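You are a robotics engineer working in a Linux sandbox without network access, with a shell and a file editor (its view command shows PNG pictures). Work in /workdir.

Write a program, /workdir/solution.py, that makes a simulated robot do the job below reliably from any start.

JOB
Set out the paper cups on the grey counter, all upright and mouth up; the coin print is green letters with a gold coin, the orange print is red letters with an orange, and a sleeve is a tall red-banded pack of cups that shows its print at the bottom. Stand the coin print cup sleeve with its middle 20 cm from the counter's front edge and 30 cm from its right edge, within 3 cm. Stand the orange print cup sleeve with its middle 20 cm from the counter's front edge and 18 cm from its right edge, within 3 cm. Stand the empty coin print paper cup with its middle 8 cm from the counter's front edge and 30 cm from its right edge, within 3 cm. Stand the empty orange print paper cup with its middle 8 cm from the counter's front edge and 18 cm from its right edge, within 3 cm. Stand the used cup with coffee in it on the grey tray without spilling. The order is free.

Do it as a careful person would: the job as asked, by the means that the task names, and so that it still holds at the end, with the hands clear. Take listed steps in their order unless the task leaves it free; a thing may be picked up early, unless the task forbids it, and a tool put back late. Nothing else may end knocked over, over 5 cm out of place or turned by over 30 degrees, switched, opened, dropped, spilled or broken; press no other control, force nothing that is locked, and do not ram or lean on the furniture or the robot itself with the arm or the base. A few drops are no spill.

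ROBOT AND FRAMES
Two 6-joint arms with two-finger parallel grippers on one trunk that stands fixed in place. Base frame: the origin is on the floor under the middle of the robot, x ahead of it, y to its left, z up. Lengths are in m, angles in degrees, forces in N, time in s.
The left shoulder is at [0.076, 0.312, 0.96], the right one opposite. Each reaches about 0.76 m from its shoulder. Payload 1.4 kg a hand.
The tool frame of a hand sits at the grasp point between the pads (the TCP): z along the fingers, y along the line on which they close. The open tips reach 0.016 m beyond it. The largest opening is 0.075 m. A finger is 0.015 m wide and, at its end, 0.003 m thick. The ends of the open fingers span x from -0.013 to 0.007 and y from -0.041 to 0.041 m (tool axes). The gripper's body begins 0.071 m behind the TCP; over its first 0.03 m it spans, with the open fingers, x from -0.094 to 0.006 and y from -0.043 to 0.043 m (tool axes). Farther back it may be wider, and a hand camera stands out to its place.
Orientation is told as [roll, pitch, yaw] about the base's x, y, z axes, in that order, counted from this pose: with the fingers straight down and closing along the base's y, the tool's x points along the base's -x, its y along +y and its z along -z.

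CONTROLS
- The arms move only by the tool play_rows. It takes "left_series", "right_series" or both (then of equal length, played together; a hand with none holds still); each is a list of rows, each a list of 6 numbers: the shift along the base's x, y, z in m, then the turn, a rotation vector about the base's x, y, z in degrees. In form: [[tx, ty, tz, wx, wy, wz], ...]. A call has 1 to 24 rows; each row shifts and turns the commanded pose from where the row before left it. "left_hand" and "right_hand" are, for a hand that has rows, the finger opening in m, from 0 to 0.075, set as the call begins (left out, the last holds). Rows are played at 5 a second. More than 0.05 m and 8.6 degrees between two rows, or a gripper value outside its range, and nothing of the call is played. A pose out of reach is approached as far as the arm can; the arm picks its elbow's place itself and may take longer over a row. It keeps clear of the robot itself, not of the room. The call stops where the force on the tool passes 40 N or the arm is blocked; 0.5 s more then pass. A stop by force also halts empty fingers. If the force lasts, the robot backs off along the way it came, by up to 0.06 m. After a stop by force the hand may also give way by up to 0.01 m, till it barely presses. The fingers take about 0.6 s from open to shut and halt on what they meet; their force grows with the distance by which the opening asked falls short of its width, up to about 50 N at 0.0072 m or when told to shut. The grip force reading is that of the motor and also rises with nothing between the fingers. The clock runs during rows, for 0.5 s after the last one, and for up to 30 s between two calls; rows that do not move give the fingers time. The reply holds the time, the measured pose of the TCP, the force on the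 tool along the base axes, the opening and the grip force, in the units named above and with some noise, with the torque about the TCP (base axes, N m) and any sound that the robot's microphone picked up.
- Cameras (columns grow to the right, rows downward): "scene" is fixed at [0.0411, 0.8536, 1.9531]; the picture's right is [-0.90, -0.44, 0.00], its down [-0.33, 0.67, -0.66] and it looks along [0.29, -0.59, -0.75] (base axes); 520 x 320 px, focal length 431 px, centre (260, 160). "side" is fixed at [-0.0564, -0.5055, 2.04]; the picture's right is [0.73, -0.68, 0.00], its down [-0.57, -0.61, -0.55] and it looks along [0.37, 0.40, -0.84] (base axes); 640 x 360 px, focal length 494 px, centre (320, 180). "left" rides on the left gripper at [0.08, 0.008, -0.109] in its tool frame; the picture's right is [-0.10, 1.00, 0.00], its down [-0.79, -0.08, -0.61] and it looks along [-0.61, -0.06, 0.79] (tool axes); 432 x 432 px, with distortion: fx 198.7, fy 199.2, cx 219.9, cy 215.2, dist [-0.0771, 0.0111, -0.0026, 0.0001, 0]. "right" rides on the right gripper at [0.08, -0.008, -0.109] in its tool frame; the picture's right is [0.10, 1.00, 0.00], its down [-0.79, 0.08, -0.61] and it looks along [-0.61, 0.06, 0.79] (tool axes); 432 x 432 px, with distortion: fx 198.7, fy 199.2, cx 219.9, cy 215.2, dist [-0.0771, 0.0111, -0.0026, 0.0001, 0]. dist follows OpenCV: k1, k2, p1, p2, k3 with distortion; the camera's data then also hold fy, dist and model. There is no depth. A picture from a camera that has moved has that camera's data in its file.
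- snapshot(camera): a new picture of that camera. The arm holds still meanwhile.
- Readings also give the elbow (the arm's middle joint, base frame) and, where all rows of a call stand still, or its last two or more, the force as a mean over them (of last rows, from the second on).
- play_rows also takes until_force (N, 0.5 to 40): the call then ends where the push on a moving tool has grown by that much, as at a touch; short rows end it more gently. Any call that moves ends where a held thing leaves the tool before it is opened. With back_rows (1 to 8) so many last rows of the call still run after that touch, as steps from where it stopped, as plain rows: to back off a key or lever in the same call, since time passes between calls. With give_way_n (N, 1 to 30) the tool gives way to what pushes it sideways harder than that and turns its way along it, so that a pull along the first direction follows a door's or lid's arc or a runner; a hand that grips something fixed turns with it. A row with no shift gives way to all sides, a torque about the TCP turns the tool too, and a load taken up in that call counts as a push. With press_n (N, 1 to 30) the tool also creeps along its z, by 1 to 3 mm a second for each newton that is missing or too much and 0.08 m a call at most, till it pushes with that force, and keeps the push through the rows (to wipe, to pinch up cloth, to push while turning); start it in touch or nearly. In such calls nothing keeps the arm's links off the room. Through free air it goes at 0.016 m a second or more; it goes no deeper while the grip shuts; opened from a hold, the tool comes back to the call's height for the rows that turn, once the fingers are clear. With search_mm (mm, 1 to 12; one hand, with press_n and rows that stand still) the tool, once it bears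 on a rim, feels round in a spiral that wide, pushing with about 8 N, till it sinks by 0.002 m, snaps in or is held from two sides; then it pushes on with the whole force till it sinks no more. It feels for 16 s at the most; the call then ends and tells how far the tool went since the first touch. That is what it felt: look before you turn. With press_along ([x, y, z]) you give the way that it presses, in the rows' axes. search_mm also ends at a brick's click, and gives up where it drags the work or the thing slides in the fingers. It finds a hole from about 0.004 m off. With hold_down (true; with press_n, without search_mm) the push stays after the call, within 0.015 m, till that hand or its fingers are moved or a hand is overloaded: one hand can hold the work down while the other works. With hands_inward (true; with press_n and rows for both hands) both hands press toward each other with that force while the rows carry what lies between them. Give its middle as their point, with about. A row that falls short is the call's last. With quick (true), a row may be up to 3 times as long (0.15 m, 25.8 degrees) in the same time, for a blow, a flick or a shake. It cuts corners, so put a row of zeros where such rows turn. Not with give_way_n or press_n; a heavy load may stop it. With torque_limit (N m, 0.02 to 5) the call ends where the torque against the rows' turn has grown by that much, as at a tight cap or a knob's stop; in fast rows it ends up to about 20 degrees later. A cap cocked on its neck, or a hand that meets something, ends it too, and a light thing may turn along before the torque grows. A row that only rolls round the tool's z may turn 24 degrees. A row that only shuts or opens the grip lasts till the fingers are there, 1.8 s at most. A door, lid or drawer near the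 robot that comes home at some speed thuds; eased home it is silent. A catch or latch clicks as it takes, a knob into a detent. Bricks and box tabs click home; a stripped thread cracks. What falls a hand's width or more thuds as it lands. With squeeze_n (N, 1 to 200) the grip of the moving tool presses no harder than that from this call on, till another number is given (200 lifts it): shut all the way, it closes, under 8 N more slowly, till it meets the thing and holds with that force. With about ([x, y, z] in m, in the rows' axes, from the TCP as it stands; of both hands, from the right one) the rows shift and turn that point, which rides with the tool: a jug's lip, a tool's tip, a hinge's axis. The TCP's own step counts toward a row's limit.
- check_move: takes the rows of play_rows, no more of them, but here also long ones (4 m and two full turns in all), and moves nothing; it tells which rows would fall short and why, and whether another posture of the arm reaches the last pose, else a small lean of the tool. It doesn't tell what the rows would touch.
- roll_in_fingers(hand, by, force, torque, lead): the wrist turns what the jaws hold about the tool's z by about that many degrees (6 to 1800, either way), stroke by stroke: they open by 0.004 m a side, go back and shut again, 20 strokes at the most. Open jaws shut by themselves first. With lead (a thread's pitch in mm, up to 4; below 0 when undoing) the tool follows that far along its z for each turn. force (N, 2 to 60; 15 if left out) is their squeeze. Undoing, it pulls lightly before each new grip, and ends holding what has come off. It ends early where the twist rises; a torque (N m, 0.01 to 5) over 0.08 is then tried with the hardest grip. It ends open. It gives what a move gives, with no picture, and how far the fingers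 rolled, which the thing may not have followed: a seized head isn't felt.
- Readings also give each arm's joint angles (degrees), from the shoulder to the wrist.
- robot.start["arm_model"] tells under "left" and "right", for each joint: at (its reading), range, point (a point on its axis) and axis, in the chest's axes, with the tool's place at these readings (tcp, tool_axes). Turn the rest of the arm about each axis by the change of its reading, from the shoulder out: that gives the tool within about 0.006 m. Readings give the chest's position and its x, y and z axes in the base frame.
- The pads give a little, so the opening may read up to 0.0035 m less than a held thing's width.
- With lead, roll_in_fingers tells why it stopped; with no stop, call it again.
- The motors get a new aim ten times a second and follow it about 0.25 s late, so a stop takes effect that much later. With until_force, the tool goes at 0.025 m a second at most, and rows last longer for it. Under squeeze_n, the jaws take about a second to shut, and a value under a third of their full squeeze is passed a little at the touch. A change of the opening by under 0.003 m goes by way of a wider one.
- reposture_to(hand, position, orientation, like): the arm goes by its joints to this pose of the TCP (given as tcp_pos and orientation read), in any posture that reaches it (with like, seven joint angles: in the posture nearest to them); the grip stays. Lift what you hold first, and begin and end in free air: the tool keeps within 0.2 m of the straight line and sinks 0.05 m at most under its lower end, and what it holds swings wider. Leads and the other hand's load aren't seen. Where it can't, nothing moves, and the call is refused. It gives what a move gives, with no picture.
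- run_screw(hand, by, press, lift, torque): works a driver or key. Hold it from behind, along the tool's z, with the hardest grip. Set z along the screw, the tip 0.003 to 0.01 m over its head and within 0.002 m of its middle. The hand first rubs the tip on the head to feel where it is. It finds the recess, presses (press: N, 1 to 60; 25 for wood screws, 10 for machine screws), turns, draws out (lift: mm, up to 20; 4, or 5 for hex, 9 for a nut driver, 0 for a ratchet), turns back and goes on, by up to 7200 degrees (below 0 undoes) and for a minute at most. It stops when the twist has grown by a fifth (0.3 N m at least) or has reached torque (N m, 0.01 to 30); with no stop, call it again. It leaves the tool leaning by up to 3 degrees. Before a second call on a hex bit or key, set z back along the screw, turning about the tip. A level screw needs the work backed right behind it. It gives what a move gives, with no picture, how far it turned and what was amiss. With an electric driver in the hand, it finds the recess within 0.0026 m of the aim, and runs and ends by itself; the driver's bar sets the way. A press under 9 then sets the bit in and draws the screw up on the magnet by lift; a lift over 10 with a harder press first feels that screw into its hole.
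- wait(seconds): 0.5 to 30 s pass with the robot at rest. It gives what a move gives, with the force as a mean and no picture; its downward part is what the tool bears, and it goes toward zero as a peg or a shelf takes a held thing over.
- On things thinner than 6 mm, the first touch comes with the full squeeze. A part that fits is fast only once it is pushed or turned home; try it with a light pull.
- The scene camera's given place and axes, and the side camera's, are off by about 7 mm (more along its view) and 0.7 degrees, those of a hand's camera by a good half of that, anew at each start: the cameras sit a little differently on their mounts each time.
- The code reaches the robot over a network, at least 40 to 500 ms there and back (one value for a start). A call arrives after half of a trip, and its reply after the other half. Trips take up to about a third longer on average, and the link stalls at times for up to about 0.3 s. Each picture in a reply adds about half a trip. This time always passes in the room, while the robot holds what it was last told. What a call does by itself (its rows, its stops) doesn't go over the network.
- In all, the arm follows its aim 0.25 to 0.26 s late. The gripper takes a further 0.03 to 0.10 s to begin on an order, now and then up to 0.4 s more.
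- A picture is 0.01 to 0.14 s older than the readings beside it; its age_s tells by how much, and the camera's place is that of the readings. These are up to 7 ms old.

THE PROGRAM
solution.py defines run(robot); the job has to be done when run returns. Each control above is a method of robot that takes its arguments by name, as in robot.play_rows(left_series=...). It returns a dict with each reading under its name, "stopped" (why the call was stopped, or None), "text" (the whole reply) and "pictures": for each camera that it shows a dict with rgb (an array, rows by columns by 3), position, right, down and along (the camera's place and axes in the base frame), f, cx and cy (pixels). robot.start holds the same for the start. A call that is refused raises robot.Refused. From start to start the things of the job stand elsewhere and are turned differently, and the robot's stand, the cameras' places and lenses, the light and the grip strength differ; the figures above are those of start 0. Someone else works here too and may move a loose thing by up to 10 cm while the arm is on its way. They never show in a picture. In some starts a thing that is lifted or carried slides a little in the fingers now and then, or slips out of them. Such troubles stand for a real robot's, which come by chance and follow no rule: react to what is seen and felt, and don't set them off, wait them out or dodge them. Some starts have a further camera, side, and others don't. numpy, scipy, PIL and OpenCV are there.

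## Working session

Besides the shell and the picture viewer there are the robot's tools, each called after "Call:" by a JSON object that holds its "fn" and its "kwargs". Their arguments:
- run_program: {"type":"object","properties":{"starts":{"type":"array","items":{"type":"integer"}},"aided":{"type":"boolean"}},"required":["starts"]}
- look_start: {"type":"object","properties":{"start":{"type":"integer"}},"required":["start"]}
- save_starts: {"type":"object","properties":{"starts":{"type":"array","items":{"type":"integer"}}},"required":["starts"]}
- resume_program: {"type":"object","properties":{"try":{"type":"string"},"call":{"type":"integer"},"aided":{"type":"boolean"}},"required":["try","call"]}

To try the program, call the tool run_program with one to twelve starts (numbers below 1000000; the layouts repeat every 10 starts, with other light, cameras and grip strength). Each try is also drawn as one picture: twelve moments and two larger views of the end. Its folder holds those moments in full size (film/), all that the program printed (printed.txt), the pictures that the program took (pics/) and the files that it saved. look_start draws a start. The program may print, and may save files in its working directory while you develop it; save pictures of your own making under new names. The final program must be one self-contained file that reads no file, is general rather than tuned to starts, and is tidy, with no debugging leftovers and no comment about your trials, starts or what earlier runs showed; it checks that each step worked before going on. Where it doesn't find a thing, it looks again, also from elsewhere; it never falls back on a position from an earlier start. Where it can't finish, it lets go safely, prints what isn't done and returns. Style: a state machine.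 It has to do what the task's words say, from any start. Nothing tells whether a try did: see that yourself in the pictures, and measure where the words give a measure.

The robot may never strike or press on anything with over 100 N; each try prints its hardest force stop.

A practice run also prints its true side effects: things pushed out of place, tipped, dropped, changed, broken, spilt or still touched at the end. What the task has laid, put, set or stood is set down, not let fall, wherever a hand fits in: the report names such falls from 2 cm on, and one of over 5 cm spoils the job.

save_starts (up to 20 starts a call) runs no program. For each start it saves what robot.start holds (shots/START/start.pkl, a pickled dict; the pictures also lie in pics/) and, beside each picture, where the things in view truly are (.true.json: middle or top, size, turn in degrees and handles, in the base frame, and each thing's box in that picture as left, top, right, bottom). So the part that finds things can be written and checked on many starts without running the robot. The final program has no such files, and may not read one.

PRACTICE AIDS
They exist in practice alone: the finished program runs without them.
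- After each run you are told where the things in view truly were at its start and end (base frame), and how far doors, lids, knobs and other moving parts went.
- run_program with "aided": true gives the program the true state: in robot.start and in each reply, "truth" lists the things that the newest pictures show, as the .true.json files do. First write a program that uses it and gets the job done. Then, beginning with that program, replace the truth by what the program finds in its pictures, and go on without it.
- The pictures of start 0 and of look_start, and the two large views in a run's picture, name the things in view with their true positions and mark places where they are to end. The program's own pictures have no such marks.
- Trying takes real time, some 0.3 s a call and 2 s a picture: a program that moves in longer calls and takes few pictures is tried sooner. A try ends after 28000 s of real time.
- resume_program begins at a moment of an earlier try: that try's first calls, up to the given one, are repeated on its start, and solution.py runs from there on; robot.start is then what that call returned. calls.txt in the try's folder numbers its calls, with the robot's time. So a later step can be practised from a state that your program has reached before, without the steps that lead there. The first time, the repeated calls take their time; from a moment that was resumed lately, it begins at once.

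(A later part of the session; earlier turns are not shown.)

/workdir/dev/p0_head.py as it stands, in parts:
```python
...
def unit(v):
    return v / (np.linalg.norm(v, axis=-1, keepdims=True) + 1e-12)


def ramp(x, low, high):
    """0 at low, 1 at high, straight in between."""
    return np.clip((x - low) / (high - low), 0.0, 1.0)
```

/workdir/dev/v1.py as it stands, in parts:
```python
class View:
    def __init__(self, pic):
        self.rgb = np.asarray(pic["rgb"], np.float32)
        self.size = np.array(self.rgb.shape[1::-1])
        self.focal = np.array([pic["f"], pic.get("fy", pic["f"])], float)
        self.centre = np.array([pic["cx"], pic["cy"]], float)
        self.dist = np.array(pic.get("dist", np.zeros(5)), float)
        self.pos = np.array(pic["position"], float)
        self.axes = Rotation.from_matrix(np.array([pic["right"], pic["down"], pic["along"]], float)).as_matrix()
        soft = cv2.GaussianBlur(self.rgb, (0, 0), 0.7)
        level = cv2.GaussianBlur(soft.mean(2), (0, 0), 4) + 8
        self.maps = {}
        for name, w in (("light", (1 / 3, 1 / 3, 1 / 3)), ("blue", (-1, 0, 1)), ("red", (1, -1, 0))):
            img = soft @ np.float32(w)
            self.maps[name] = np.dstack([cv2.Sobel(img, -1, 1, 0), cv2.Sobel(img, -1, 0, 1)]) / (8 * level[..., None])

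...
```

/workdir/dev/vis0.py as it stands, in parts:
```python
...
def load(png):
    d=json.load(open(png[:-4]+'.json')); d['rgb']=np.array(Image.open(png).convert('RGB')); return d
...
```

Call:
{"fn": "run_program", "kwargs": {"starts": [5,0,16,3], "aided": true}}

```text
start 5: the program ran to its end; ended at 51 s after 54 calls; force stops 0; side effects: none; picture: runs/007_start5/film.png
truly, at the start (base frame, m): orange print paper cup middle [0.596, -0.02, 0.939], turned -90.0 degrees; tray top [0.656, 0.21, 0.904], turned 0.0 degrees; orange print paper cup middle [0.669, -0.197, 0.939], turned 119.0 degrees; service counter top [0.43, 0.34, 0.9], turned -90.0 degrees; coin print paper cup middle [0.486, -0.024, 0.939], turned -165.0 degrees; coin print cup sleeve middle [0.709, -0.06, 1.002], turned 17.0 degrees; orange print cup sleeve middle [0.65, -0.303, 1.005], turned 1.0 degrees; microfibre cloth middle [0.46, 0.569, 0.903], its own corners [[0.295, 0.739, 0.903], [0.293, 0.415, 0.904], [0.616, 0.407, 0.903], [0.618, 0.729, 0.905]], 100% lying open
truly, at the end (base frame, m): orange print paper cup middle [0.596, -0.02, 0.939], turned -90.0 degrees; tray top [0.656, 0.21, 0.904], turned 0.0 degrees; orange print paper cup middle [0.669, -0.197, 0.939], turned 119.0 degrees; service counter top [0.43, 0.34, 0.9], turned -90.0 degrees; coin print paper cup middle [0.486, -0.024, 0.939], turned -165.0 degrees; coin print cup sleeve middle [0.709, -0.06, 1.002], turned 17.0 degrees; orange print cup sleeve middle [0.65, -0.303, 1.005], turned 1.0 degrees; microfibre cloth middle [0.46, 0.569, 0.903], its own corners [[0.295, 0.739, 0.903], [0.293, 0.415, 0.904], [0.616, 0.407, 0.903], [0.618, 0.729, 0.905]], 100% lying open
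truly, parts that move: light switch rocker turns from -7 (shut) to 7 (open) degrees: 7 at the start, 7 to 7 on the way, 7 at the end
 [1.3 0.7 0.6] deg [ 0.3 -0.   0.5] F [1.5, 1.0, 2.9]
right J t=14.2 cmd [ 0.3894 -0.0946  1.1036] err mm [-1.4  4.2 -0.2] deg [0.4 0.5 0.2] F [2.3, 4.4, 3.2]
right J t=15.5 cmd [ 0.3212 -0.1951  1.1305] err mm [ 1.7 -1.  -0.8] deg [ 0.  -0.3 -0.2] F [-0.9, 1.7, -2.4]
right J t=17.0 cmd [ 0.3047 -0.1277  1.1055] err mm [ 0.7 -1.  -1.5] deg [0.3 0.1 0.6] F [1.1, -0.7, -0.4]
right J t=19.1 cmd [ 0.5194 -0.1551  1.1051] err mm [-2.6 -0.6  3.1] deg [-0.  -0.4 -0.6] F [-1.1, 0.4, 1.2]
right J t=20.3 cmd [ 0.423  -0.1977  1.1372] err mm [ 3.9 -2.2 -5.8] deg [-0.2  0.   0.3] F [3.5, -1.1, 1.6]
right J t=21.8 cmd [ 0.5144 -0.0597  1.1145] err mm [-1.3 -2.   0.2] deg [-0.   0.2  0.3] F [-5.4, -7.7, -7.5]
right J t=23.7 cmd [ 0.3178 -0.2046  1.0912] err mm [1.3 0.  3.8] deg [ 0.2 -0.4 -0.1] F [0.2, 2.0, 4.4]
right J t=25.1 cmd [ 0.3646 -0.2478  1.0917] err mm [-1.6 -1.7 -0.7] deg [-0.2 -0.  -0.3] F [-3.6, 1.5, -6.1]
right J t=26.1 cmd [ 0.3223 -0.1888  1.1207] err mm [-0.2 -0.8  0.4] deg [0.4 0.  0.5] F [0.1, -2.3, 0.9]
right J t=28.0 cmd [ 0.2306 -0.3149  1.133 ] err mm [ 2.6 -3.8 -4.2] deg [-0.2  0.2 -0.8] F [1.4, 3.9, -1.6]
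left J t=30.0 cmd [0.3063 0.1353 1.1547] err mm [-1.9  2.5  0.4] deg [0.1 0.4 0.7] F [0.6, 2.1, 1.9]
left J t=31.5 cmd [0.4642 0.1592 1.135 ] err mm [-3.4 -0.1 -2.9] deg [0.3 1.  0.2] F [-2.3, 0.4, -1.7]
left J t=33.5 cmd [ 0.2987 -0.0368  1.0856] err mm [ 0.1 -0.9  3.9] deg [-0.4 -0.2 -0.3] F [0.4, 2.8, -0.6]
left J t=35.2 cmd [ 0.367  -0.075   1.1767] err mm [-1.6  1.5  3.5] deg [-0.1 -0.5 -0.1] F [0.5, -3.4, 4.1]
left J t=36.5 cmd [ 0.3369 -0.0446  1.1036] err mm [ 0.7  0.1 -1.7] deg [ 0.6 -0.2  0.3] F [3.4, -7.7, 5.0]
left J t=38.4 cmd [0.3689 0.1268 1.1418] err mm [ 0.2 -0.  -0.5] deg [0.1 0.4 0.1] F [3.5, -1.7, 4.3]
left J t=39.9 cmd [ 0.402  -0.0154  1.1045] err mm [-1.   1.4 -0.1] deg [-0.2 -0.2 -0.5] F [-4.6, 6.7, -6.7]
left J t=41.5 cmd [0.3944 0.1461 1.1775] err mm [-0.8  0.5 -0.7] deg [0.1 0.4 0.2] F [4.5, -0.9, 4.8]
left J t=43.2 cmd [ 0.4325 -0.0371  1.1261] err mm [-0.8  0.4  0.7] deg [-0.2  0.1 -0.5] F [-1.3, 2.5, -2.9]
left J t=45.0 cmd [0.3759 0.0675 1.136 ] err mm [-0.1 -0.8 -1. ] deg [0.1 0.4 0.5] F [2.4, -4.2, 4.1]
left J t=46.3 cmd [0.3472 0.1742 1.1672] err mm [1.6 0.3 2.4] deg [-0.1 -0.3  0.2] F [1.3, -0.4, 4.1]
left J t=47.7 cmd [0.46   0.1011 1.1037] err mm [-0.7  3.7 -0.6] deg [ 0.2 -0.   0.9] F [-2.0, 0.9, -2.5]
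left J t=50.6 cmd [0.2306 0.3149 1.133 ] err mm [ 1.6 -1.   1.7] deg [ 0.1 -0.9 -0.5] F [0.5, -2.0, 2.0]

start 0: the program ran to its end; ended at 63 s after 55 calls; force stops 0; side effects: none; picture: runs/007_start0/film.png
truly, at the start (base frame, m): orange print paper cup middle [0.53, 0.036, 0.939], turned -141.0 degrees; tray top [0.544, 0.326, 0.904], turned 177.0 degrees; orange print paper cup middle [0.63, -0.131, 0.939], turned 176.0 degrees; service counter top [0.48, 0.44, 0.9], turned -90.0 degrees; coin print paper cup middle [0.394, 0.054, 0.939], turned 0.0 degrees; coin print cup sleeve middle [0.658, -0.005, 1.002], turned -82.0 degrees; orange print cup sleeve middle [0.597, -0.25, 1.005], turned -107.0 degrees; sorting tray middle [0.544, 0.326, 0.911], turned 177.0 degrees; microfibre cloth middle [0.51, 0.669, 0.903], its own corners [[0.345, 0.839, 0.903], [0.343, 0.515, 0.904], [0.666, 0.507, 0.903], [0.668, 0.829, 0.905]], 100% lying open; right stock cupboard door middle [0.394, -0.084, 0.51], turned to 0.0 degrees (shut 0.0, open 108.0); ink pad middle [0.76, -0.254, 0.908], turned -90.0 degrees
truly, at the end (base frame, m): orange print paper cup middle [0.53, 0.036, 0.939], turned -141.0 degrees; tray top [0.544, 0.326, 0.904], turned 177.0 degrees; orange print paper cup middle [0.63, -0.131, 0.939], turned 176.0 degrees; service counter top [0.48, 0.44, 0.9], turned -90.0 degrees; coin print paper cup middle [0.394, 0.054, 0.939], turned 0.0 degrees; coin print cup sleeve middle [0.658, -0.005, 1.002], turned -82.0 degrees; orange print cup sleeve middle [0.597, -0.25, 1.005], turned -107.0 degrees; sorting tray middle [0.544, 0.326, 0.911], turned 177.0 degrees
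truly, parts that move: right stock cupboard door turns from 0 (shut) to 108 (open) degrees: 0 at the start, 0 to 0 on the way, 0 at the end
 mm [1.1 0.2 2.3] deg [ 0.4 -0.5  0.1] F [0.0, 2.0, 2.2]
right J t=15.8 cmd [ 0.3977 -0.2934  1.1044] err mm [ 0.2  1.6 -1. ] deg [-0.2 -0.1  0.2] F [2.4, 0.6, 0.2]
right J t=19.4 cmd [ 0.3047 -0.0661  1.1055] err mm [0.6 1.2 0.2] deg [ 0.6 -0.3  0.6] F [-1.3, -6.2, -6.2]
right J t=21.4 cmd [ 0.423  -0.1361  1.1372] err mm [ 0.1  2.  -1.5] deg [-0.1  0.3 -0.5] F [-0.7, 0.3, -0.8]
right J t=23.1 cmd [ 0.3178 -0.143   1.0912] err mm [3.8 1.5 4.4] deg [ 0.2 -0.5  0.4] F [3.2, -0.4, 3.9]
right J t=24.9 cmd [ 0.3646 -0.1862  1.0917] err mm [-0.6 -0.1 -0.6] deg [-0.1 -0.1 -0.4] F [-4.1, 0.3, -5.6]
right J t=26.3 cmd [ 0.3223 -0.1272  1.1207] err mm [ 0.9 -0.4  0.9] deg [ 0.  -0.1  0.1] F [2.2, 0.7, 4.0]
right J t=28.4 cmd [ 0.3687 -0.029   1.1469] err mm [ 0.4 -0.4 -0.5] deg [0.3 0.  0.2] F [-1.4, -6.7, -5.9]
right J t=31.0 cmd [ 0.3476 -0.2765  1.198 ] err mm [1.2 1.1 1.3] deg [-0.3 -0.1 -0.6] F [1.4, 1.5, 2.9]
right J t=33.0 cmd [ 0.4353 -0.1334  1.1548] err mm [-1.5 -2.1  3.8] deg [-0.1 -0.3  0.2] F [-0.7, -1.4, 1.8]
right J t=35.9 cmd [ 0.2306 -0.3149  1.133 ] err mm [ 5.5 -0.7  2.8] deg [-0.3 -0.9 -0.4] F [0.9, 3.1, 1.9]
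left J t=38.6 cmd [0.402  0.0462 1.1045] err mm [-2.7  3.5 -1.2] deg [ 0.3  0.5 -0.1] F [-4.1, 4.2, -4.7]
left J t=40.6 cmd [0.3944 0.2077 1.1775] err mm [ 3.1 -1.1  0.9] deg [0.  0.1 0.1] F [4.6, -1.0, 4.8]
left J t=42.8 cmd [0.4325 0.0245 1.1261] err mm [-0.6  3.2 -0.5] deg [ 0.1  0.3 -0.4] F [-5.3, 5.6, -6.1]
left J t=44.8 cmd [0.3759 0.1291 1.136 ] err mm [ 1.  -0.2 -0.8] deg [0.1 0.7 0.5] F [2.1, -1.0, 2.1]
left J t=46.5 cmd [0.3472 0.2358 1.1672] err mm [1.2 0.3 1.2] deg [ 0.2 -0.   0.3] F [1.3, 0.1, 3.3]
left J t=47.9 cmd [0.3333 0.1901 1.0989] err mm [1.  1.1 0.9] deg [ 0.1  0.3 -0. ] F [3.7, 1.6, 3.8]
left J t=50.3 cmd [ 0.3956 -0.027   1.1911] err mm [-1.   1.6  2.5] deg [-0.4 -0.  -0.4] F [-3.7, 6.4, -7.4]
left J t=52.6 cmd [0.3962 0.1704 1.1049] err mm [ 0.4 -1.8 -0.4] deg [-0.2 -0.   0.5] F [3.5, -1.5, 2.6]
left J t=54.3 cmd [0.4524 0.1734 1.168 ] err mm [-1.6 -0.7  1.3] deg [ 0.1 -0.2  0.4] F [-8.6, -1.2, -8.5]
left J t=55.7 cmd [0.4308 0.1638 1.0966] err mm [ 0.9 -0.   0. ] deg [ 0.1  0.2 -0.2] F [2.6, 0.9, 2.5]
left J t=58.0 cmd [ 0.4196 -0.0004  1.1399] err mm [-0.1 -2.2  3.6] deg [-0.5 -0.5 -0.3] F [-4.7, 6.1, -6.3]
left J t=59.4 cmd [0.3854 0.0049 1.1674] err mm [ 0.4 -2.1 -0.3] deg [-0.2  0.6  0.2] F [3.6, -4.3, 7.2]
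left J t=63.3 cmd [0.2306 0.3149 1.133 ] err mm [ 1.2 -0.8  2.2] deg [-0.  -0.6 -0.3] F [0.5, -2.4, 4.7]

start 16: the program ran to its end; ended at 57 s after 55 calls; force stops 0; side effects: none; picture: runs/007_start16/film.png
truly, at the start (base frame, m): orange print paper cup middle [0.591, 0.28, 0.939], turned -90.0 degrees; tray top [0.603, 0.529, 0.904], turned 2.0 degrees; orange print paper cup middle [0.703, 0.093, 0.939], turned -169.0 degrees; service counter top [0.43, 0.64, 0.9], turned -90.0 degrees; coin print paper cup middle [0.477, 0.264, 0.939], turned -96.0 degrees; coin print cup sleeve middle [0.714, 0.229, 1.002], turned 165.0 degrees; orange print cup sleeve middle [0.675, -0.059, 1.005], turned -6.0 degrees; sorting tray middle [0.603, 0.529, 0.911], turned 2.0 degrees
truly, at the end (base frame, m): orange print paper cup middle [0.591, 0.28, 0.939], turned -90.0 degrees; tray top [0.603, 0.529, 0.904], turned 2.0 degrees; orange print paper cup middle [0.703, 0.093, 0.939], turned -169.0 degrees; service counter top [0.43, 0.64, 0.9], turned -90.0 degrees; coin print paper cup middle [0.477, 0.264, 0.939], turned -96.0 degrees; coin print cup sleeve middle [0.714, 0.229, 1.002], turned 165.0 degrees; orange print cup sleeve middle [0.675, -0.059, 1.005], turned -6.0 degrees
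truly, parts that move: light switch rocker turns from -7 (shut) to 7 (open) degrees: 7 at the start, 7 to 7 on the way, 7 at the end
1.1575] err mm [-0.9  2.3  0.4] deg [0.3 0.5 0.1] F [4.7, 2.5, 4.6]
right J t=14.6 cmd [ 0.5012 -0.0315  1.1276] err mm [-1.4 -2.9  4.4] deg [ 0.  -0.6 -0. ] F [-4.3, -2.8, -3.9]
right J t=16.1 cmd [ 0.4148 -0.075   1.156 ] err mm [ 1.7 -3.2  2.5] deg [ 0.4 -0.6 -0.4] F [0.4, -0.6, 0.2]
right J t=17.4 cmd [ 0.3622 -0.0947  1.1109] err mm [ 1.4 -1.9  1. ] deg [ 0.1 -0.  -0.3] F [3.7, 0.3, 4.3]
right J t=19.3 cmd [0.3212 0.0871 1.1305] err mm [-1.5 -2.7  2. ] deg [0.5 0.1 0.1] F [1.2, 3.3, 2.9]
right J t=21.2 cmd [ 0.3977 -0.0728  1.1044] err mm [0.7 1.4 0.8] deg [-0.4  0.5 -0.2] F [3.6, 3.7, 4.5]
right J t=22.9 cmd [ 0.4412 -0.1286  1.1392] err mm [-1.9  0.2  1.2] deg [-0.2 -0.3 -0.4] F [-0.7, 1.9, -0.5]
right J t=25.8 cmd [0.423  0.0845 1.1372] err mm [-1.4 -1.7  2.5] deg [0.3 0.1 0.3] F [-5.9, -9.8, -8.1]
right J t=28.7 cmd [ 0.4757 -0.1183  1.1024] err mm [ 1.4  1.7 -4.3] deg [-0.4  0.7 -0.3] F [8.3, 2.9, 6.4]
right J t=30.7 cmd [0.5096 0.0272 1.0961] err mm [-3.  -2.9  6.8] deg [ 0.1 -0.4  0.2] F [-5.0, -4.8, -3.0]
right J t=35.2 cmd [ 0.2306 -0.3149  1.133 ] err mm [ 0.9 -0.8  1.4] deg [-0.2 -0.7  0.1] F [-0.9, -1.9, -3.1]
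left J t=37.4 cmd [0.5349 0.2644 1.1814] err mm [-5.1  3.2 -2.5] deg [0.  0.5 0.7] F [-6.3, -1.0, -5.5]
left J t=39.4 cmd [0.3687 0.1916 1.1469] err mm [ 1.5 -0.5  2.8] deg [-0.1 -0.4 -0.3] F [2.3, -0.5, 4.0]
left J t=40.5 cmd [0.4034 0.1977 1.1544] err mm [-3.3 -0.8 -2.1] deg [0.2 0.4 0.1] F [-4.1, -0.3, -5.4]
left J t=42.2 cmd [0.2987 0.2454 1.0856] err mm [-2.9 -0.4 -0.4] deg [-0.1  0.4  0.1] F [0.9, -3.4, 4.5]
left J t=43.7 cmd [0.367  0.2072 1.1767] err mm [-1.6  0.2 -0.9] deg [ 0.1 -0.3 -0.1] F [-2.4, 3.4, -5.2]
left J t=45.1 cmd [0.3369 0.2376 1.1036] err mm [-0.  -0.3 -0.1] deg [-0.1  0.2  0.2] F [1.7, -2.4, 4.3]
left J t=46.9 cmd [0.4471 0.1488 1.1449] err mm [0.1 1.4 0.1] deg [-0.3 -0.2 -0. ] F [-6.2, 4.9, -7.8]
left J t=48.6 cmd [0.402  0.2668 1.1045] err mm [-0.5 -0.5 -1.9] deg [0.2 0.5 0.3] F [4.1, -0.6, 5.3]
left J t=50.1 cmd [0.4325 0.2451 1.1261] err mm [-3.2  1.7 -3.9] deg [ 0.4  0.5 -0.1] F [-2.4, 1.4, -3.2]
left J t=51.8 cmd [0.4981 0.1254 1.13  ] err mm [-0.3  2.1 -0.9] deg [-0.1 -0.3 -0. ] F [-1.0, 2.1, -1.1]
left J t=53.3 cmd [0.3684 0.1136 1.1367] err mm [ 3.9 -0.6 -2.1] deg [0.2 0.  0.4] F [5.6, -4.2, 6.4]
left J t=55.1 cmd [0.3239 0.195  1.1488] err mm [ 0.6 -2.4 -0.3] deg [ 0.3  0.1 -0. ] F [1.7, -3.3, 5.8]
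left J t=57.3 cmd [0.2306 0.3149 1.133 ] err mm [-0.2 -2.3  0.8] deg [0.2 0.4 0.2] F [0.7, -2.4, 3.3]

start 3: the program ran to its end; ended at 59 s after 56 calls; force stops 0; side effects: none; picture: runs/007_start3/film.png
truly, at the start (base frame, m): orange print paper cup middle [0.561, 0.013, 0.939], turned -156.0 degrees; tray top [0.677, 0.27, 0.904], turned -176.0 degrees; orange print paper cup middle [0.673, -0.105, 0.939], turned 96.0 degrees; service counter top [0.48, 0.39, 0.9], turned -90.0 degrees; coin print paper cup middle [0.448, 0.008, 0.939], turned 82.0 degrees; coin print cup sleeve middle [0.699, -0.01, 1.002], turned -90.0 degrees; orange print cup sleeve middle [0.647, -0.248, 1.005], turned -105.0 degrees; sorting tray middle [0.677, 0.27, 0.911], turned -176.0 degrees; microfibre cloth middle [0.51, 0.619, 0.903], its own corners [[0.345, 0.789, 0.903], [0.343, 0.465, 0.904], [0.666, 0.457, 0.903], [0.668, 0.779, 0.905]], 100% lying open; left stock cupboard door middle [0.394, 0.314, 0.51], turned to 0.0 degrees (shut 0.0, open 108.0); right stock cupboard door middle [0.394, -0.134, 0.51], turned to 0.0 degrees (shut 0.0, open 108.0)
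truly, at the end (base frame, m): orange print paper cup middle [0.561, 0.013, 0.939], turned -156.0 degrees; tray top [0.677, 0.27, 0.904], turned -176.0 degrees; orange print paper cup middle [0.673, -0.105, 0.939], turned 96.0 degrees; service counter top [0.48, 0.39, 0.9], turned -90.0 degrees; coin print paper cup middle [0.448, 0.008, 0.939], turned 82.0 degrees; coin print cup sleeve middle [0.699, -0.01, 1.002], turned -90.0 degrees; orange print cup sleeve middle [0.647, -0.248, 1.005], turned -105.0 degrees
truly, parts that move: left stock cupboard door turns from 0 (shut) to 108 (open) degrees: 0 at the start, 0 to 0 on the way, 0 at the end; right stock cupboard door turns from 0 (shut) to 108 (open) degrees: 0 at the start, 0 to 0 on the way, 0 at the end
 3.1] deg [ 0.3 -0.1  0.1] F [-1.4, -4.3, -1.4]
right J t=18.1 cmd [ 0.3622 -0.3245  1.1109] err mm [ 2.8  0.4 -2.4] deg [-0.2  0.3 -0.2] F [1.9, 0.4, 0.1]
right J t=20.6 cmd [ 0.3212 -0.1427  1.1305] err mm [ 1.1 -0.8 -0.1] deg [-0.3  0.4  0.3] F [3.6, 0.1, 4.9]
right J t=22.2 cmd [ 0.3977 -0.3026  1.1044] err mm [ 0.  -1.8  0.8] deg [-0.2  0.  -0.3] F [-2.1, 3.4, -2.5]
right J t=25.1 cmd [ 0.3047 -0.0753  1.1055] err mm [-0.1 -0.3 -1.4] deg [0.3 0.4 0.6] F [-0.9, -4.0, -3.2]
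right J t=27.5 cmd [ 0.5194 -0.1027  1.1051] err mm [-1.6  0.8  5.3] deg [ 0.4 -0.3 -0.3] F [-3.2, -1.2, -0.7]
right J t=28.8 cmd [ 0.423  -0.1453  1.1372] err mm [ 3.8  2.8 -1.1] deg [ 0.1 -0.3  0.2] F [4.7, 0.9, 3.6]
right J t=30.1 cmd [ 0.3178 -0.1522  1.0912] err mm [ 2.7 -0.4  0.9] deg [ 0.1 -0.4 -0.3] F [1.6, 3.4, 3.9]
right J t=31.3 cmd [ 0.3646 -0.1954  1.0917] err mm [-1.5  0.8 -1.8] deg [-0.1 -0.1 -0.2] F [-3.7, 0.6, -5.1]
right J t=32.4 cmd [ 0.3223 -0.1364  1.1207] err mm [-0.9 -0.   0.2] deg [-0.2  0.2  0.3] F [0.8, -1.4, -1.3]
right J t=34.7 cmd [ 0.2306 -0.3149  1.133 ] err mm [ 1.9 -1.3  4.1] deg [-0.2 -0.9 -0.4] F [0.2, 3.9, 2.6]
left J t=36.7 cmd [0.3063 0.1877 1.1547] err mm [-0.3  2.   1.7] deg [0.  0.5 0.7] F [-0.8, 1.9, -2.0]
left J t=39.0 cmd [ 0.3687 -0.0382  1.1469] err mm [-2.2  2.7  1.6] deg [-0.4  0.1 -0.3] F [-2.8, 8.2, -8.0]
left J t=41.5 cmd [0.4642 0.2116 1.135 ] err mm [ 2.1 -2.4 -1.2] deg [-0.   0.8  0.5] F [3.4, 0.1, 3.0]
left J t=43.5 cmd [ 0.4034 -0.0321  1.1544] err mm [-0.6 -1.   2.5] deg [-0.3 -0.1 -0.4] F [-2.3, 5.8, -6.2]
left J t=45.3 cmd [0.2987 0.0156 1.0856] err mm [ 2.3 -2.4 -0.3] deg [0.1 0.4 0.2] F [1.9, -5.4, 3.4]
left J t=46.8 cmd [ 0.367  -0.0226  1.1767] err mm [-0.5  1.2  3. ] deg [-0.1 -0.6 -0.2] F [-3.8, 6.6, -8.0]
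left J t=48.0 cmd [0.3369 0.0078 1.1036] err mm [ 0.4 -1.2 -1.1] deg [0.4 0.  0.2] F [2.1, -5.1, 4.4]
left J t=49.9 cmd [0.3689 0.1792 1.1418] err mm [-0.5 -0.9 -0.4] deg [0.2 0.4 0.4] F [-0.1, -2.2, -0.2]
left J t=51.4 cmd [0.402  0.037  1.1045] err mm [0.8 0.6 2. ] deg [-0.5 -0.3 -0.4] F [-3.4, 5.3, -5.8]
left J t=53.1 cmd [0.3944 0.1985 1.1775] err mm [3.1 0.2 2.5] deg [ 0.2 -0.3  0.4] F [2.3, -2.2, 3.9]
left J t=55.0 cmd [0.4325 0.0153 1.1261] err mm [ 0.4  1.6 -1.3] deg [-0.2 -0.2 -0.2] F [-3.4, 4.8, -3.0]
left J t=56.6 cmd [0.3759 0.1199 1.136 ] err mm [-0.5 -0.3 -0.4] deg [ 0.3  0.3 -0. ] F [1.0, -2.7, 3.2]
left J t=59.0 cmd [0.2306 0.3149 1.133 ] err mm [ 2.2 -1.9  2.7] deg [ 0.2 -0.7 -0.5] F [0.8, -3.4, 4.4]
```

```bash
ls /workdir/runs
```

```text
002_start6
003_start4
004_start5
005_start5
006_start5
007_start0
007_start16
007_start3
007_start5
```

```bash
cd /workdir/dev
cat > p1_kin.py <<'EOF'

# ---------------------------------------------------------------- arm geometry

UPPER_ARM, FOREARM, FOREARM_BEND, WRIST_LINK = 0.264, 0.2522, np.radians(13.76), 0.074
SHOULDER_OFFSET = 0.02
WRIST_TO_TCP = np.array([0.044, 0.0, 0.1663])
JOINT_LIMITS = np.radians([[-140, 140], [-85, 115], [26, 172], [-85, 85], [-85, 85], [-115, 115]])
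LEVEL_TOOL = np.array([[0.0, 0.0, 1.0], [0.0, 1.0, 0.0], [-1.0, 0.0, 0.0]])
DOWN_TOOL = np.diag([-1.0, 1.0, -1.0])


def about(axis, angle):
    """Rotation matrices about base axis 0, 1 or 2, for any array of angles."""
    i, j = (axis + 1) % 3, (axis + 2) % 3
    m = np.zeros(np.shape(angle) + (3, 3))
    m[..., axis, axis] = 1
    m[..., i, i] = m[..., j, j] = np.cos(angle)
    m[..., j, i] = np.sin(angle)
    m[..., i, j] = -m[..., j, i]
    return m


def pointing(heading, dip):
    """Tool axes with the fingers aimed at this heading, this far below level, closing sideways."""
    return about(2, heading) @ about(1, dip) @ LEVEL_TOOL


def arm_points(shoulder, q):
    """Shoulder, elbow, forearm's end and wrist centre of an arm at joint angles q."""
    upper = q[..., 1]
    fore = upper + q[..., 2] - FOREARM_BEND
    link = upper + q[..., 2] + q[..., 3]
    angles = np.stack([np.full_like(upper, np.pi / 2), upper, fore, link], -1)
    lengths = np.array([SHOULDER_OFFSET, UPPER_ARM, FOREARM, WRIST_LINK])
    out, up = np.cumsum(lengths * np.sin(angles), -1), np.cumsum(lengths * np.cos(angles), -1)
    return shoulder + np.stack([out * np.cos(q[..., :1]), out * np.sin(q[..., :1]), up], -1)


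def forward(shoulder, q):
    """TCP and tool axes at joint angles q."""
    dip = q[..., 1] + q[..., 2] + q[..., 3] - np.pi / 2
    axes = about(2, q[..., 0]) @ about(1, dip) @ about(2, q[..., 4]) @ LEVEL_TOOL @ about(2, q[..., 5])
    return arm_points(shoulder, q)[..., 3, :] + axes @ WRIST_TO_TCP, axes


def inverse(shoulder, tcp, axes):
    """Joint angles for a tool pose; a pose too far away gives a stretched arm."""
    wrist = tcp - axes @ WRIST_TO_TCP - shoulder
    swing = np.arctan2(wrist[..., 1], wrist[..., 0])
    local = about(2, -swing) @ axes
    dip = np.arctan2(-local[..., 2, 2], local[..., 0, 2])
    across = np.sin(dip)[..., None] * local[..., 0, :] + np.cos(dip)[..., None] * local[..., 2, :]
    out = np.hypot(wrist[..., 0], wrist[..., 1]) - SHOULDER_OFFSET - WRIST_LINK * np.cos(dip)
    up = wrist[..., 2] + WRIST_LINK * np.sin(dip)
    bend = np.arccos(np.clip((out ** 2 + up ** 2 - UPPER_ARM ** 2 - FOREARM ** 2) / (2 * UPPER_ARM * FOREARM), -1, 1))
    lean = np.arctan2(out, up) - np.arctan2(FOREARM * np.sin(bend), UPPER_ARM + FOREARM * np.cos(bend))
    elbow = bend + FOREARM_BEND
    return np.stack([swing, lean, elbow, dip - lean - elbow + np.pi / 2, np.arcsin(np.clip(local[..., 1, 2], -1, 1)),
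                     np.arctan2(across[..., 1], -across[..., 0])], -1)


def joint_room(q):
    """Angle left to the nearest joint limit; below zero where the pose is out of reach."""
    return np.minimum(q - JOINT_LIMITS[:, 0], JOINT_LIMITS[:, 1] - q).min(-1)


def read_pose(reply, side):
    axes = Rotation.from_euler("xyz", reply[side + "_orientation"], degrees=True).as_matrix() @ DOWN_TOOL
    return np.array(reply[side + "_tcp_pos"], float), axes

EOF
cat > p2_view.py <<'EOF'

# ---------------------------------------------------------------- things and their outlines

FOOT_RADIUS, TAPER, RIM_RADIUS, RIM_BEAD = 0.0256, 0.112, 0.0365, 0.0015
CUP_HEIGHT, SLEEVE_HEIGHT = 0.079, 0.206
BAND_RADIUS, BAND_SPAN = 0.0372, (0.585, 0.835)   # the span is in shares of the sleeve's height
ANY_EDGE, DARK_INSIDE, BRIGHT_INSIDE, RED_INSIDE = range(4)


def wall_radius(height):
    return FOOT_RADIUS + TAPER * height


def level_direction(angle):
    return np.stack([np.cos(angle), np.sin(angle), np.zeros_like(angle)], -1)


def stretch(start, end, count, outward, sort=ANY_EDGE):
    """A straight piece of outline: points, tangents, outward directions and the sort of edge."""
    return (np.linspace(start, end, count), np.tile(unit(np.subtract(end, start)), (count, 1)),
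            np.tile(outward, (count, 1)), np.full(count, sort))


def join(pieces):
    return [np.concatenate(part) for part in zip(*pieces)]


def outline(eye, foot, height):
    """What an eye sees of the outline of an upright cup or sleeve, and of a sleeve's band."""
    to_eye = eye - foot
    distance, facing = max(np.hypot(*to_eye[:2]), 0.045), np.arctan2(to_eye[1], to_eye[0])
    pieces = []

    def flanks(low, high, radius, taper, count, sort=ANY_EDGE):
        half = np.arccos(np.clip((radius + taper * to_eye[2]) / distance, -1, 1))
        for out in level_direction(facing + np.array([-half, half])):
            ends = [foot + z * UP + (radius + taper * z) * out for z in (low, high)]
            pieces.append(stretch(*ends, count, out, sort))
        return half

    def arc(z, radius, angles, outward, sort=ANY_EDGE):
        out = level_direction(facing + angles)
        pieces.append((foot + z * UP + radius * out, np.cross(UP, out), np.tile(outward, (len(out), 1)),
                       np.full(len(out), sort)))

    half = flanks(0.006, 0.068, FOOT_RADIUS, TAPER, 14)
    arc(0, FOOT_RADIUS, np.linspace(-0.85, 0.85, 14) * half, -UP)
    half = np.arccos(RIM_RADIUS / distance)
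    if height > 2 * CUP_HEIGHT:
        low, high = np.multiply(BAND_SPAN, height)
        flanks(CUP_HEIGHT + 0.006, low - 0.004, RIM_RADIUS - 0.0003, 0, 7)
        flanks(low + 0.003, high - 0.003, BAND_RADIUS, 0, 10, RED_INSIDE)
        flanks(high + 0.004, height - 0.004, RIM_RADIUS - 0.0003, 0, 5)
        arc(low, BAND_RADIUS, np.linspace(-0.8, 0.8, 8) * half, -UP, RED_INSIDE)
        arc(high, BAND_RADIUS, np.linspace(-0.8, 0.8, 8) * half, UP, RED_INSIDE)
    span = np.linspace(-1, 1, 20)
    out = level_direction(facing + (np.pi + span * 1.1 * (np.pi - half) if to_eye[2] > height else span * half))
    bead = foot + (height - RIM_BEAD) * UP + (RIM_RADIUS - RIM_BEAD) * out
    outward = unit(np.cross(np.cross(UP, out), bead - eye))
    outward *= np.sign((outward * (bead - foot - (height - 0.01) * UP)).sum(-1, keepdims=True))
    pieces.append((bead + RIM_BEAD * outward, np.cross(UP, out), outward, np.full(len(out), ANY_EDGE)))
    return join(pieces)


def finger_outline():
    """Edges of the open fingers near their tips, in the tool frame."""
    pieces = []
    for sign in (-1, 1):
        mirror = np.array([1, sign, 1])
        for start, end, count, outward in FINGER_EDGES:
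            pieces.append(stretch(start * mirror, end * mirror, count, outward * mirror, DARK_INSIDE))
    return join(pieces)


FINGER_EDGES = (
    ((0.006, 0.0375, 0.016), (-0.003, 0.0375, 0.016), 4, (0, -1, 0)),
    ((-0.008, 0.0375, 0.013), (-0.040, 0.0380, -0.022), 12, (0, -1, 0)),
    ((0.007, 0.0410, 0.013), (0.007, 0.0445, -0.010), 12, (0, 1, 0)),
)


def crosses(eye, points, foot, height, radius):
    """Whether the line of sight to each point runs through an upright cylinder: (anywhere, before the point)."""
    ray, to_axis = points - eye, foot[:2] - eye[:2]
    length = (ray[..., :2] ** 2).sum(-1) + 1e-9
    nearest = ray[..., :2] @ to_axis / length
    inside = radius ** 2 - to_axis @ to_axis + nearest ** 2 * length
    half = np.sqrt(np.maximum(inside, 0) / length)
    enter, leave = (eye[2] - foot[2] + (nearest + s * half) * ray[..., 2] for s in (-1, 1))
    hit = (inside > 0) & (nearest > 0) & (np.minimum(enter, leave) < height + 0.002) & (np.maximum(enter, leave) > 0)
    return hit, hit & (nearest < 1)


# ---------------------------------------------------------------- pictures

def read(image, uv):
    """Values of an image at pixel places of any shape."""
    flat = np.ascontiguousarray(uv, np.float32).reshape(-1, 2)
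    padded = np.resize(flat, (-(-len(flat) // 512), 512, 2))
    values = cv2.remap(image, padded, None, cv2.INTER_LINEAR, borderMode=cv2.BORDER_REPLICATE)
    return values.reshape((-1,) + image.shape[2:])[:len(flat)].reshape(uv.shape[:-1] + image.shape[2:])


class View:
    """One picture with its lens, its pose and the colour maps that the searches read."""

    def __init__(self, name, picture):
        self.name = name
        self.rgb = cv2.GaussianBlur(np.asarray(picture["rgb"], np.float32), (0, 0), 0.7)
        self.size = np.array(self.rgb.shape[1::-1])
        self.focal = np.array([picture["f"], picture.get("fy", picture["f"])], float)
        self.centre = np.array([picture["cx"], picture["cy"]], float)
        self.dist = np.array(picture.get("dist", np.zeros(5)), float)
        axes = np.array([picture["right"], picture["down"], picture["along"]], float).T
        self.given = np.array(picture["position"], float), Rotation.from_matrix(axes).as_matrix()
        self.eye, self.axes = self.given
        self.pivot = self.eye           # the point about which errors of the pose turn
        self.stray = np.zeros(6)        # shift and turn that belong to this picture alone
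        self.joints = self.tool = None  # for a hand's camera: joint readings and true tool pose
        self.blocked = np.zeros(self.rgb.shape[:2], np.float32)
        light = self.rgb.mean(2)
        channels = np.dstack([light, 0.7 * (self.rgb[..., 2] - self.rgb[..., 0]), 0.4 * (self.rgb[..., 0] - self.rgb[..., 1])])
        level = 8 * (cv2.GaussianBlur(light, (0, 0), 4)[..., None] + 8)
        self.slope = [cv2.Sobel(channels, -1, 1, 0) / level, cv2.Sobel(channels, -1, 0, 1) / level]

    def project(self, points):
        local = (points - self.eye) @ self.axes
        depth = np.maximum(local[..., 2], 0.01)
        x, y = np.clip(local[..., 0] / depth, -5, 5), np.clip(local[..., 1] / depth, -5, 5)
        k1, k2, p1, p2, k3 = self.dist
        r = x * x + y * y
        gain = 1 + r * (k1 + r * (k2 + r * k3))
        uv = np.stack([x * gain + 2 * p1 * x * y + p2 * (r + 2 * x * x),
                       y * gain + p1 * (r + 2 * y * y) + 2 * p2 * x * y], -1)
        return np.where(local[..., 2:] > 0.01, uv * self.focal + self.centre, -1000.0)

    def shows(self, uv):
        """Whether these places lie in the picture and are not covered by the robot."""
        return np.all((uv >= 3) & (uv <= self.size - 4), -1) & (read(self.blocked, uv) < 0.5)

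    def counter_colour(self):
        """The colour of the brightest plain grey in front of the robot, which is the counter's."""
        spots = np.stack(np.meshgrid(np.arange(0.35, 0.8, 0.01), np.arange(-0.4, 0.5, 0.01), [COUNTER_Z]), -1)
        uv = self.project(spots.reshape(-1, 3))
        colours = read(self.rgb, uv[self.shows(uv)])
        if len(colours) < 50:
            colours = self.rgb.reshape(-1, 3)[::37]
        light = colours.mean(1)
        return np.median(colours[light >= np.percentile(light, 65)], 0)

    def read_colours(self, counter):
        """Maps of what each pixel looks like, judged against the counter's colour."""
        colour = (self.rgb + 3) / (counter + 3)
        red, green, blue = np.moveaxis(np.log(colour), -1, 0)
        self.light = colour.mean(2).astype(np.float32)
        self.cool = cv2.GaussianBlur(blue - red, (0, 0), 0.8).astype(np.float32)
        lit = ramp(colour.max(2), 0.4, 0.55)
        paper = ramp(self.cool, 0.045, 0.07) * ramp(self.cool, 0.35, 0.25)
        ink = ramp(np.maximum(red, green) - np.minimum(green, blue), 0.06, 0.12)
        cup = cv2.morphologyEx((np.maximum(paper, ink) * lit).astype(np.float32), cv2.MORPH_CLOSE, np.ones((3, 3)))
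        self.cup = (2 * cup - 1) * lit.astype(np.float32)
        self.band = (2 * ramp(red - green, 0.5, 0.8) - 1).astype(np.float32)
        self.inks = np.dstack([ramp(green - red, 0.08, 0.2) * ramp(green - blue, 0.0, 0.1) * lit,
                               ramp(red - green, 0.12, 0.3) * lit]).astype(np.float32)

    def normals(self, points, tangents, outward):
        """Pixel places of outline points and the outward normals of the outline there."""
        uv = self.project(points)
        normal = unit(self.project(points + 1e-4 * tangents) - uv)[..., ::-1] * (1, -1)
        side = ((self.project(points + 1e-4 * outward) - uv) * normal).sum(-1, keepdims=True)
        return uv, np.where(side < 0, -normal, normal)

    def edge_strength(self, uv, normal, sort):
        """Contrast across the normals at these places, and the part of it that a clean edge would have."""
        du, dv = (read(slope, uv) for slope in self.slope)
        across = du * normal[..., :1] + dv * normal[..., 1:]
        along = np.linalg.norm(du * normal[..., 1:] - dv * normal[..., :1], axis=-1)
        strength = np.choose(sort, [np.linalg.norm(across, axis=-1), across[..., 0], -across[..., 0], -across[..., 2]])
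        clean = np.maximum(strength - along, 0) ** 2
        return strength, clean / (clean + 0.012 ** 2)

    def find_edges(self, uv, normal, sort, spread):
        """Offset along each normal to the edge within about `spread` pixels, and the trust in it."""
        reach = np.ceil(2.5 * spread) + 1
        steps = np.arange(-reach, reach + 0.1, 0.5)
        strength, clean = self.edge_strength(uv[:, None] + steps[:, None] * normal[:, None], normal[:, None], sort[:, None])
        before, here, after = strength[:, :-2], strength[:, 1:-1], strength[:, 2:]
        peak = (here > before) & (here >= after)
        offset = steps[1:-1] + peak * 0.25 * (before - after) / np.minimum(before - 2 * here + after, -1e-9)
        weight = peak * clean[:, 1:-1] * np.exp(-0.5 * (offset / spread) ** 2)
        total = weight.sum(1)
        return (weight * offset).sum(1) / (total + 1e-9), total / (total + 0.15)

    def pull(self, points, normal):
        """Pixels by which each point's image moves along its normal per metre along x, y and z."""
        moved = self.project(points[:, None] + 1e-4 * np.eye(3)) - self.project(points)[:, None]
        return (moved * normal[:, None]).sum(-1) / 1e-4


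def calibrate_mount(view, tool):
    """Shift of a hand's camera, in the tool frame, that puts the open fingers where the picture shows them."""
    tcp, axes = tool
    points, tangents, outward, sort = finger_outline()
    points, tangents, outward = tcp + points @ axes.T, tangents @ axes.T, outward @ axes.T
    _, normal = view.normals(points, tangents, outward)
    steps = np.arange(-0.012, 0.0121, 0.001)
    shifts = np.array(list(itertools.product(steps, steps, steps[::3]))) @ view.axes.T
    uv = view.project(points - shifts[:, None])
    light = np.log(view.rgb.mean(2) + 8)
    contrast = np.tanh(3 * (read(light, uv + 2 * normal) - read(light, uv - 2 * normal))).mean(1)
    shift = shifts[np.argmax(contrast - 3 * np.linalg.norm(shifts, axis=1))]
    for spread in (2, 2, 1.5, 1, 1):
        offset, trust = view.find_edges(view.project(points - shift), normal, sort, spread)
        slope = -view.pull(points - shift, normal)
        weighed = slope.T * trust
        shift = shift + np.linalg.solve(weighed @ slope + np.eye(3) / 0.004 ** 2, weighed @ offset - shift / 0.004 ** 2)
    return axes.T @ shift, trust.mean()

EOF
cat > lib.py <<'EOF'
import sys,glob,json,pickle,os,time
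from PIL import Image, ImageDraw
for _f in sorted(glob.glob('/workdir/dev/p[0-4]_*.py')): exec(compile(open(_f).read(),_f,'exec'))
np.set_printoptions(precision=4, suppress=True, linewidth=170)
def start(s): return pickle.load(open(f'/workdir/shots/{s}/start.pkl','rb'))
def truth(s):
    seen={}
    for k in (s%10,s%10+10):
      for f in glob.glob(f'/workdir/shots/{k}/pics/*.true.json'):
        for t in json.load(open(f))['things']: seen[t['name'],str(t.get('centre'))]=t
    return list(seen.values())
def big(v,k=2,g=0.7): return cv2.resize((255*(v.rgb/255)**g).astype('uint8'),None,fx=k,fy=k,interpolation=cv2.INTER_CUBIC)
def dots(im,uv,k,cols=None):
    for i,u in enumerate(uv):
        if abs(u).max()<3000: cv2.circle(im,tuple(np.round(((u+.5)*k-.5)*8).astype(int)),8,(0,255,255) if cols is None or cols[i]>0.5 else (255,0,255),-1,cv2.LINE_AA,3)
    return im
EOF
cat > /tmp/t.py <<'EOF'
exec(open('/workdir/dev/lib.py').read())
S=[];O=[];T=[];W=[]
for s in range(20):
  d=start(s)
  for h in('left','right'):
    v=View(h,d['pictures'][h]); tool=read_pose(d,h); sh,tr=calibrate_mount(v,tool); S.append(sh);T.append(tr)
    p,t,o,so=finger_outline(); P=tool[0]+(p-sh)@tool[1].T; uv,n=v.normals(P,t@tool[1].T,o@tool[1].T); off,w=v.find_edges(uv,n,so,1.5); O.append(off);W.append(w)
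S=np.array(S)*1000; print('mean',S.mean(0),'L',S[::2].mean(0),'R',S[1::2].mean(0),'sd',S.std(0),'trust',np.min(T),np.mean(T))
O=np.array(O); print(O.mean(0).round(1).reshape(2,-1)); print(O.std(0).round(1).reshape(2,-1))
for r in ('5','0','16','3'):
  log=pickle.load(open(f'/workdir/runs/007_start{r}/log.pkl','rb'))
  for h in('left','right'):
    A=[]
    for tag,cam,rep,last in log:
      if cam==h: sh,tr=calibrate_mount(View(h,rep['pictures'][h]),read_pose(last,h)); A.append(np.append(sh*1000,tr))
    A=np.array(A); print(r,h,A.mean(0).round(2),A.std(0).round(2),A[:,3].min().round(2))
EOF
time python3 /tmp/t.py
```

```text
mean [0.4024 0.1142 3.2308] L [-0.0517  0.523   2.291 ] R [ 0.8565 -0.2946  4.1707] sd [2.9352 2.2514 4.2038] trust 0.8304701703319906 0.8428245860810378
[[ 0.6  0.7  0.7  0.6  0.2  0.2  0.2  0.2 -0.  -0.2 -0.4 -0.6 -0.7 -0.8 -0.9 -1.4 -0.4 -0.4 -0.3 -0.3 -0.2 -0.2 -0.1 -0.1  0.   0.1  0.2  0.4]
 [ 0.8  0.7  0.7  0.5  0.1  0.1  0.2  0.3  0.1 -0.2 -0.4 -0.6 -0.8 -1.  -1.2 -1.5 -0.5 -0.4 -0.4 -0.3 -0.3 -0.2 -0.1 -0.   0.   0.1  0.2  0.5]]
[[0.4 0.3 0.3 0.2 0.2 0.3 0.1 0.2 0.2 0.1 0.1 0.2 0.2 0.3 0.7 0.3 0.1 0.1 0.1 0.1 0.1 0.1 0.1 0.1 0.1 0.2 0.2 0.2]
 [0.3 0.3 0.3 0.2 0.2 0.2 0.2 0.1 0.2 0.2 0.2 0.2 0.2 0.2 0.3 0.3 0.1 0.1 0.1 0.1 0.1 0.1 0.1 0.1 0.1 0.1 0.2 0.2]]
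5 left [ 0.19  0.34 -0.22  0.85] [0.42 0.44 0.34 0.  ] 0.85
5 right [-1.01  2.81  3.25  0.83] [0.25 0.26 0.35 0.  ] 0.82
0 left [4.6  2.34 1.07 0.84] [0.3  0.48 0.54 0.  ] 0.83
0 right [-1.27  0.21 10.05  0.83] [0.4  0.69 0.5  0.02] 0.78
16 left [-0.42 -1.95  0.74  0.84] [0.4  0.19 0.26 0.  ] 0.83
16 right [4.03 1.69 0.1  0.84] [0.77 0.51 0.47 0.01] 0.82
3 left [-4.3   2.58  3.05  0.84] [0.33 0.56 0.44 0.  ] 0.84
3 right [-2.43  2.06  8.34  0.82] [0.17 0.4  0.24 0.02] 0.78
real	0m6.941s
user	0m5.623s
sys	0m1.331s
```

```bash
cd /workdir/dev && cat > /tmp/t.py <<'EOF'
exec(open('/workdir/dev/lib.py').read())
V=[]
for s in range(20):
  d=start(s)
  for h in('left','right'): V.append((View(h,d['pictures'][h]),read_pose(d,h)))
E=np.array([[e[0],e[1]] for e in FINGER_EDGES],float)
E[1,1]=(-0.034,0.038,-0.0155); E[2,1]=(0.007,0.044,-0.007)
for it in range(4):
  FINGER_EDGES=tuple((E[i,0],E[i,1],e[2],e[3]) for i,e in enumerate(FINGER_EDGES))
  S=np.array([calibrate_mount(v,t)[0] for v,t in V]); m=S.mean(0); print('mean',m*1000,'sd',S.std(0)*1000)
  p,t,o,so=finger_outline(); D=[];O=[]
  for (v,tool),sh in zip(V,S):
    P=tool[0]+(p-sh)@tool[1].T; uv,n=v.normals(P,t@tool[1].T,o@tool[1].T); off,w=v.find_edges(uv,n,so,1.5)
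    g=v.pull(P,n)@tool[1]; D.append((off-g@m*1.0)/(g[:,1]*np.sign(p[:,1]))); O.append(off)
  print(np.mean(O,0).round(1).reshape(2,-1).mean(0))
  D=np.mean(D,0).reshape(2,-1).mean(0); k=0
  if it==3: break
  for i,e in enumerate(FINGER_EDGES):
    c=np.polyfit(np.linspace(0,1,e[2]),D[k:k+e[2]],1); k+=e[2]; E[i,0,1]+=c[1]; E[i,1,1]+=c[0]+c[1]
print(E)
EOF
time python3 /tmp/t.py
```

```text
mean [0.5746 0.1185 2.748 ] sd [2.9436 2.2577 4.2303]
[ 0.5   0.5   0.5   0.4   0.    0.05  0.1   0.2   0.1  -0.05 -0.2  -0.4  -0.5  -0.65 -0.8  -0.85 -0.35 -0.35 -0.3  -0.2  -0.2  -0.1  -0.1   0.    0.05  0.1   0.2   0.25]
mean [ 0.1222  0.1253 -0.0568] sd [2.9373 2.2797 4.2835]
[ 0.15  0.05  0.1   0.1  -0.35 -0.2  -0.05  0.1   0.2   0.2   0.15  0.05  0.   -0.05 -0.1  -0.15 -0.1   0.    0.    0.    0.    0.    0.    0.    0.    0.    0.    0.  ]
mean [-0.0107  0.1254  0.0333] sd [2.9356 2.2763 4.2843]
[ 0.2  -0.05  0.    0.05 -0.25 -0.15  0.    0.1   0.25  0.25  0.15  0.1   0.   -0.05 -0.1  -0.15 -0.05  0.05  0.05  0.05  0.    0.    0.    0.    0.    0.    0.    0.  ]
mean [-0.0156  0.1253  0.0481] sd [2.9352 2.2767 4.2822]
[ 0.15 -0.05  0.    0.05 -0.25 -0.15  0.    0.1   0.3   0.3   0.15  0.1   0.   -0.05 -0.1  -0.15 -0.05  0.05  0.05  0.05  0.    0.    0.    0.    0.    0.    0.    0.  ]
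[[[ 0.006   0.0378  0.016 ]
  [-0.003   0.038   0.016 ]]

 [[-0.008   0.0377  0.013 ]
  [-0.034   0.0389 -0.0155]]

 [[ 0.007   0.0397  0.013 ]
  [ 0.007   0.0432 -0.007 ]]]
real	0m6.376s
user	0m5.212s
sys	0m1.220s
```

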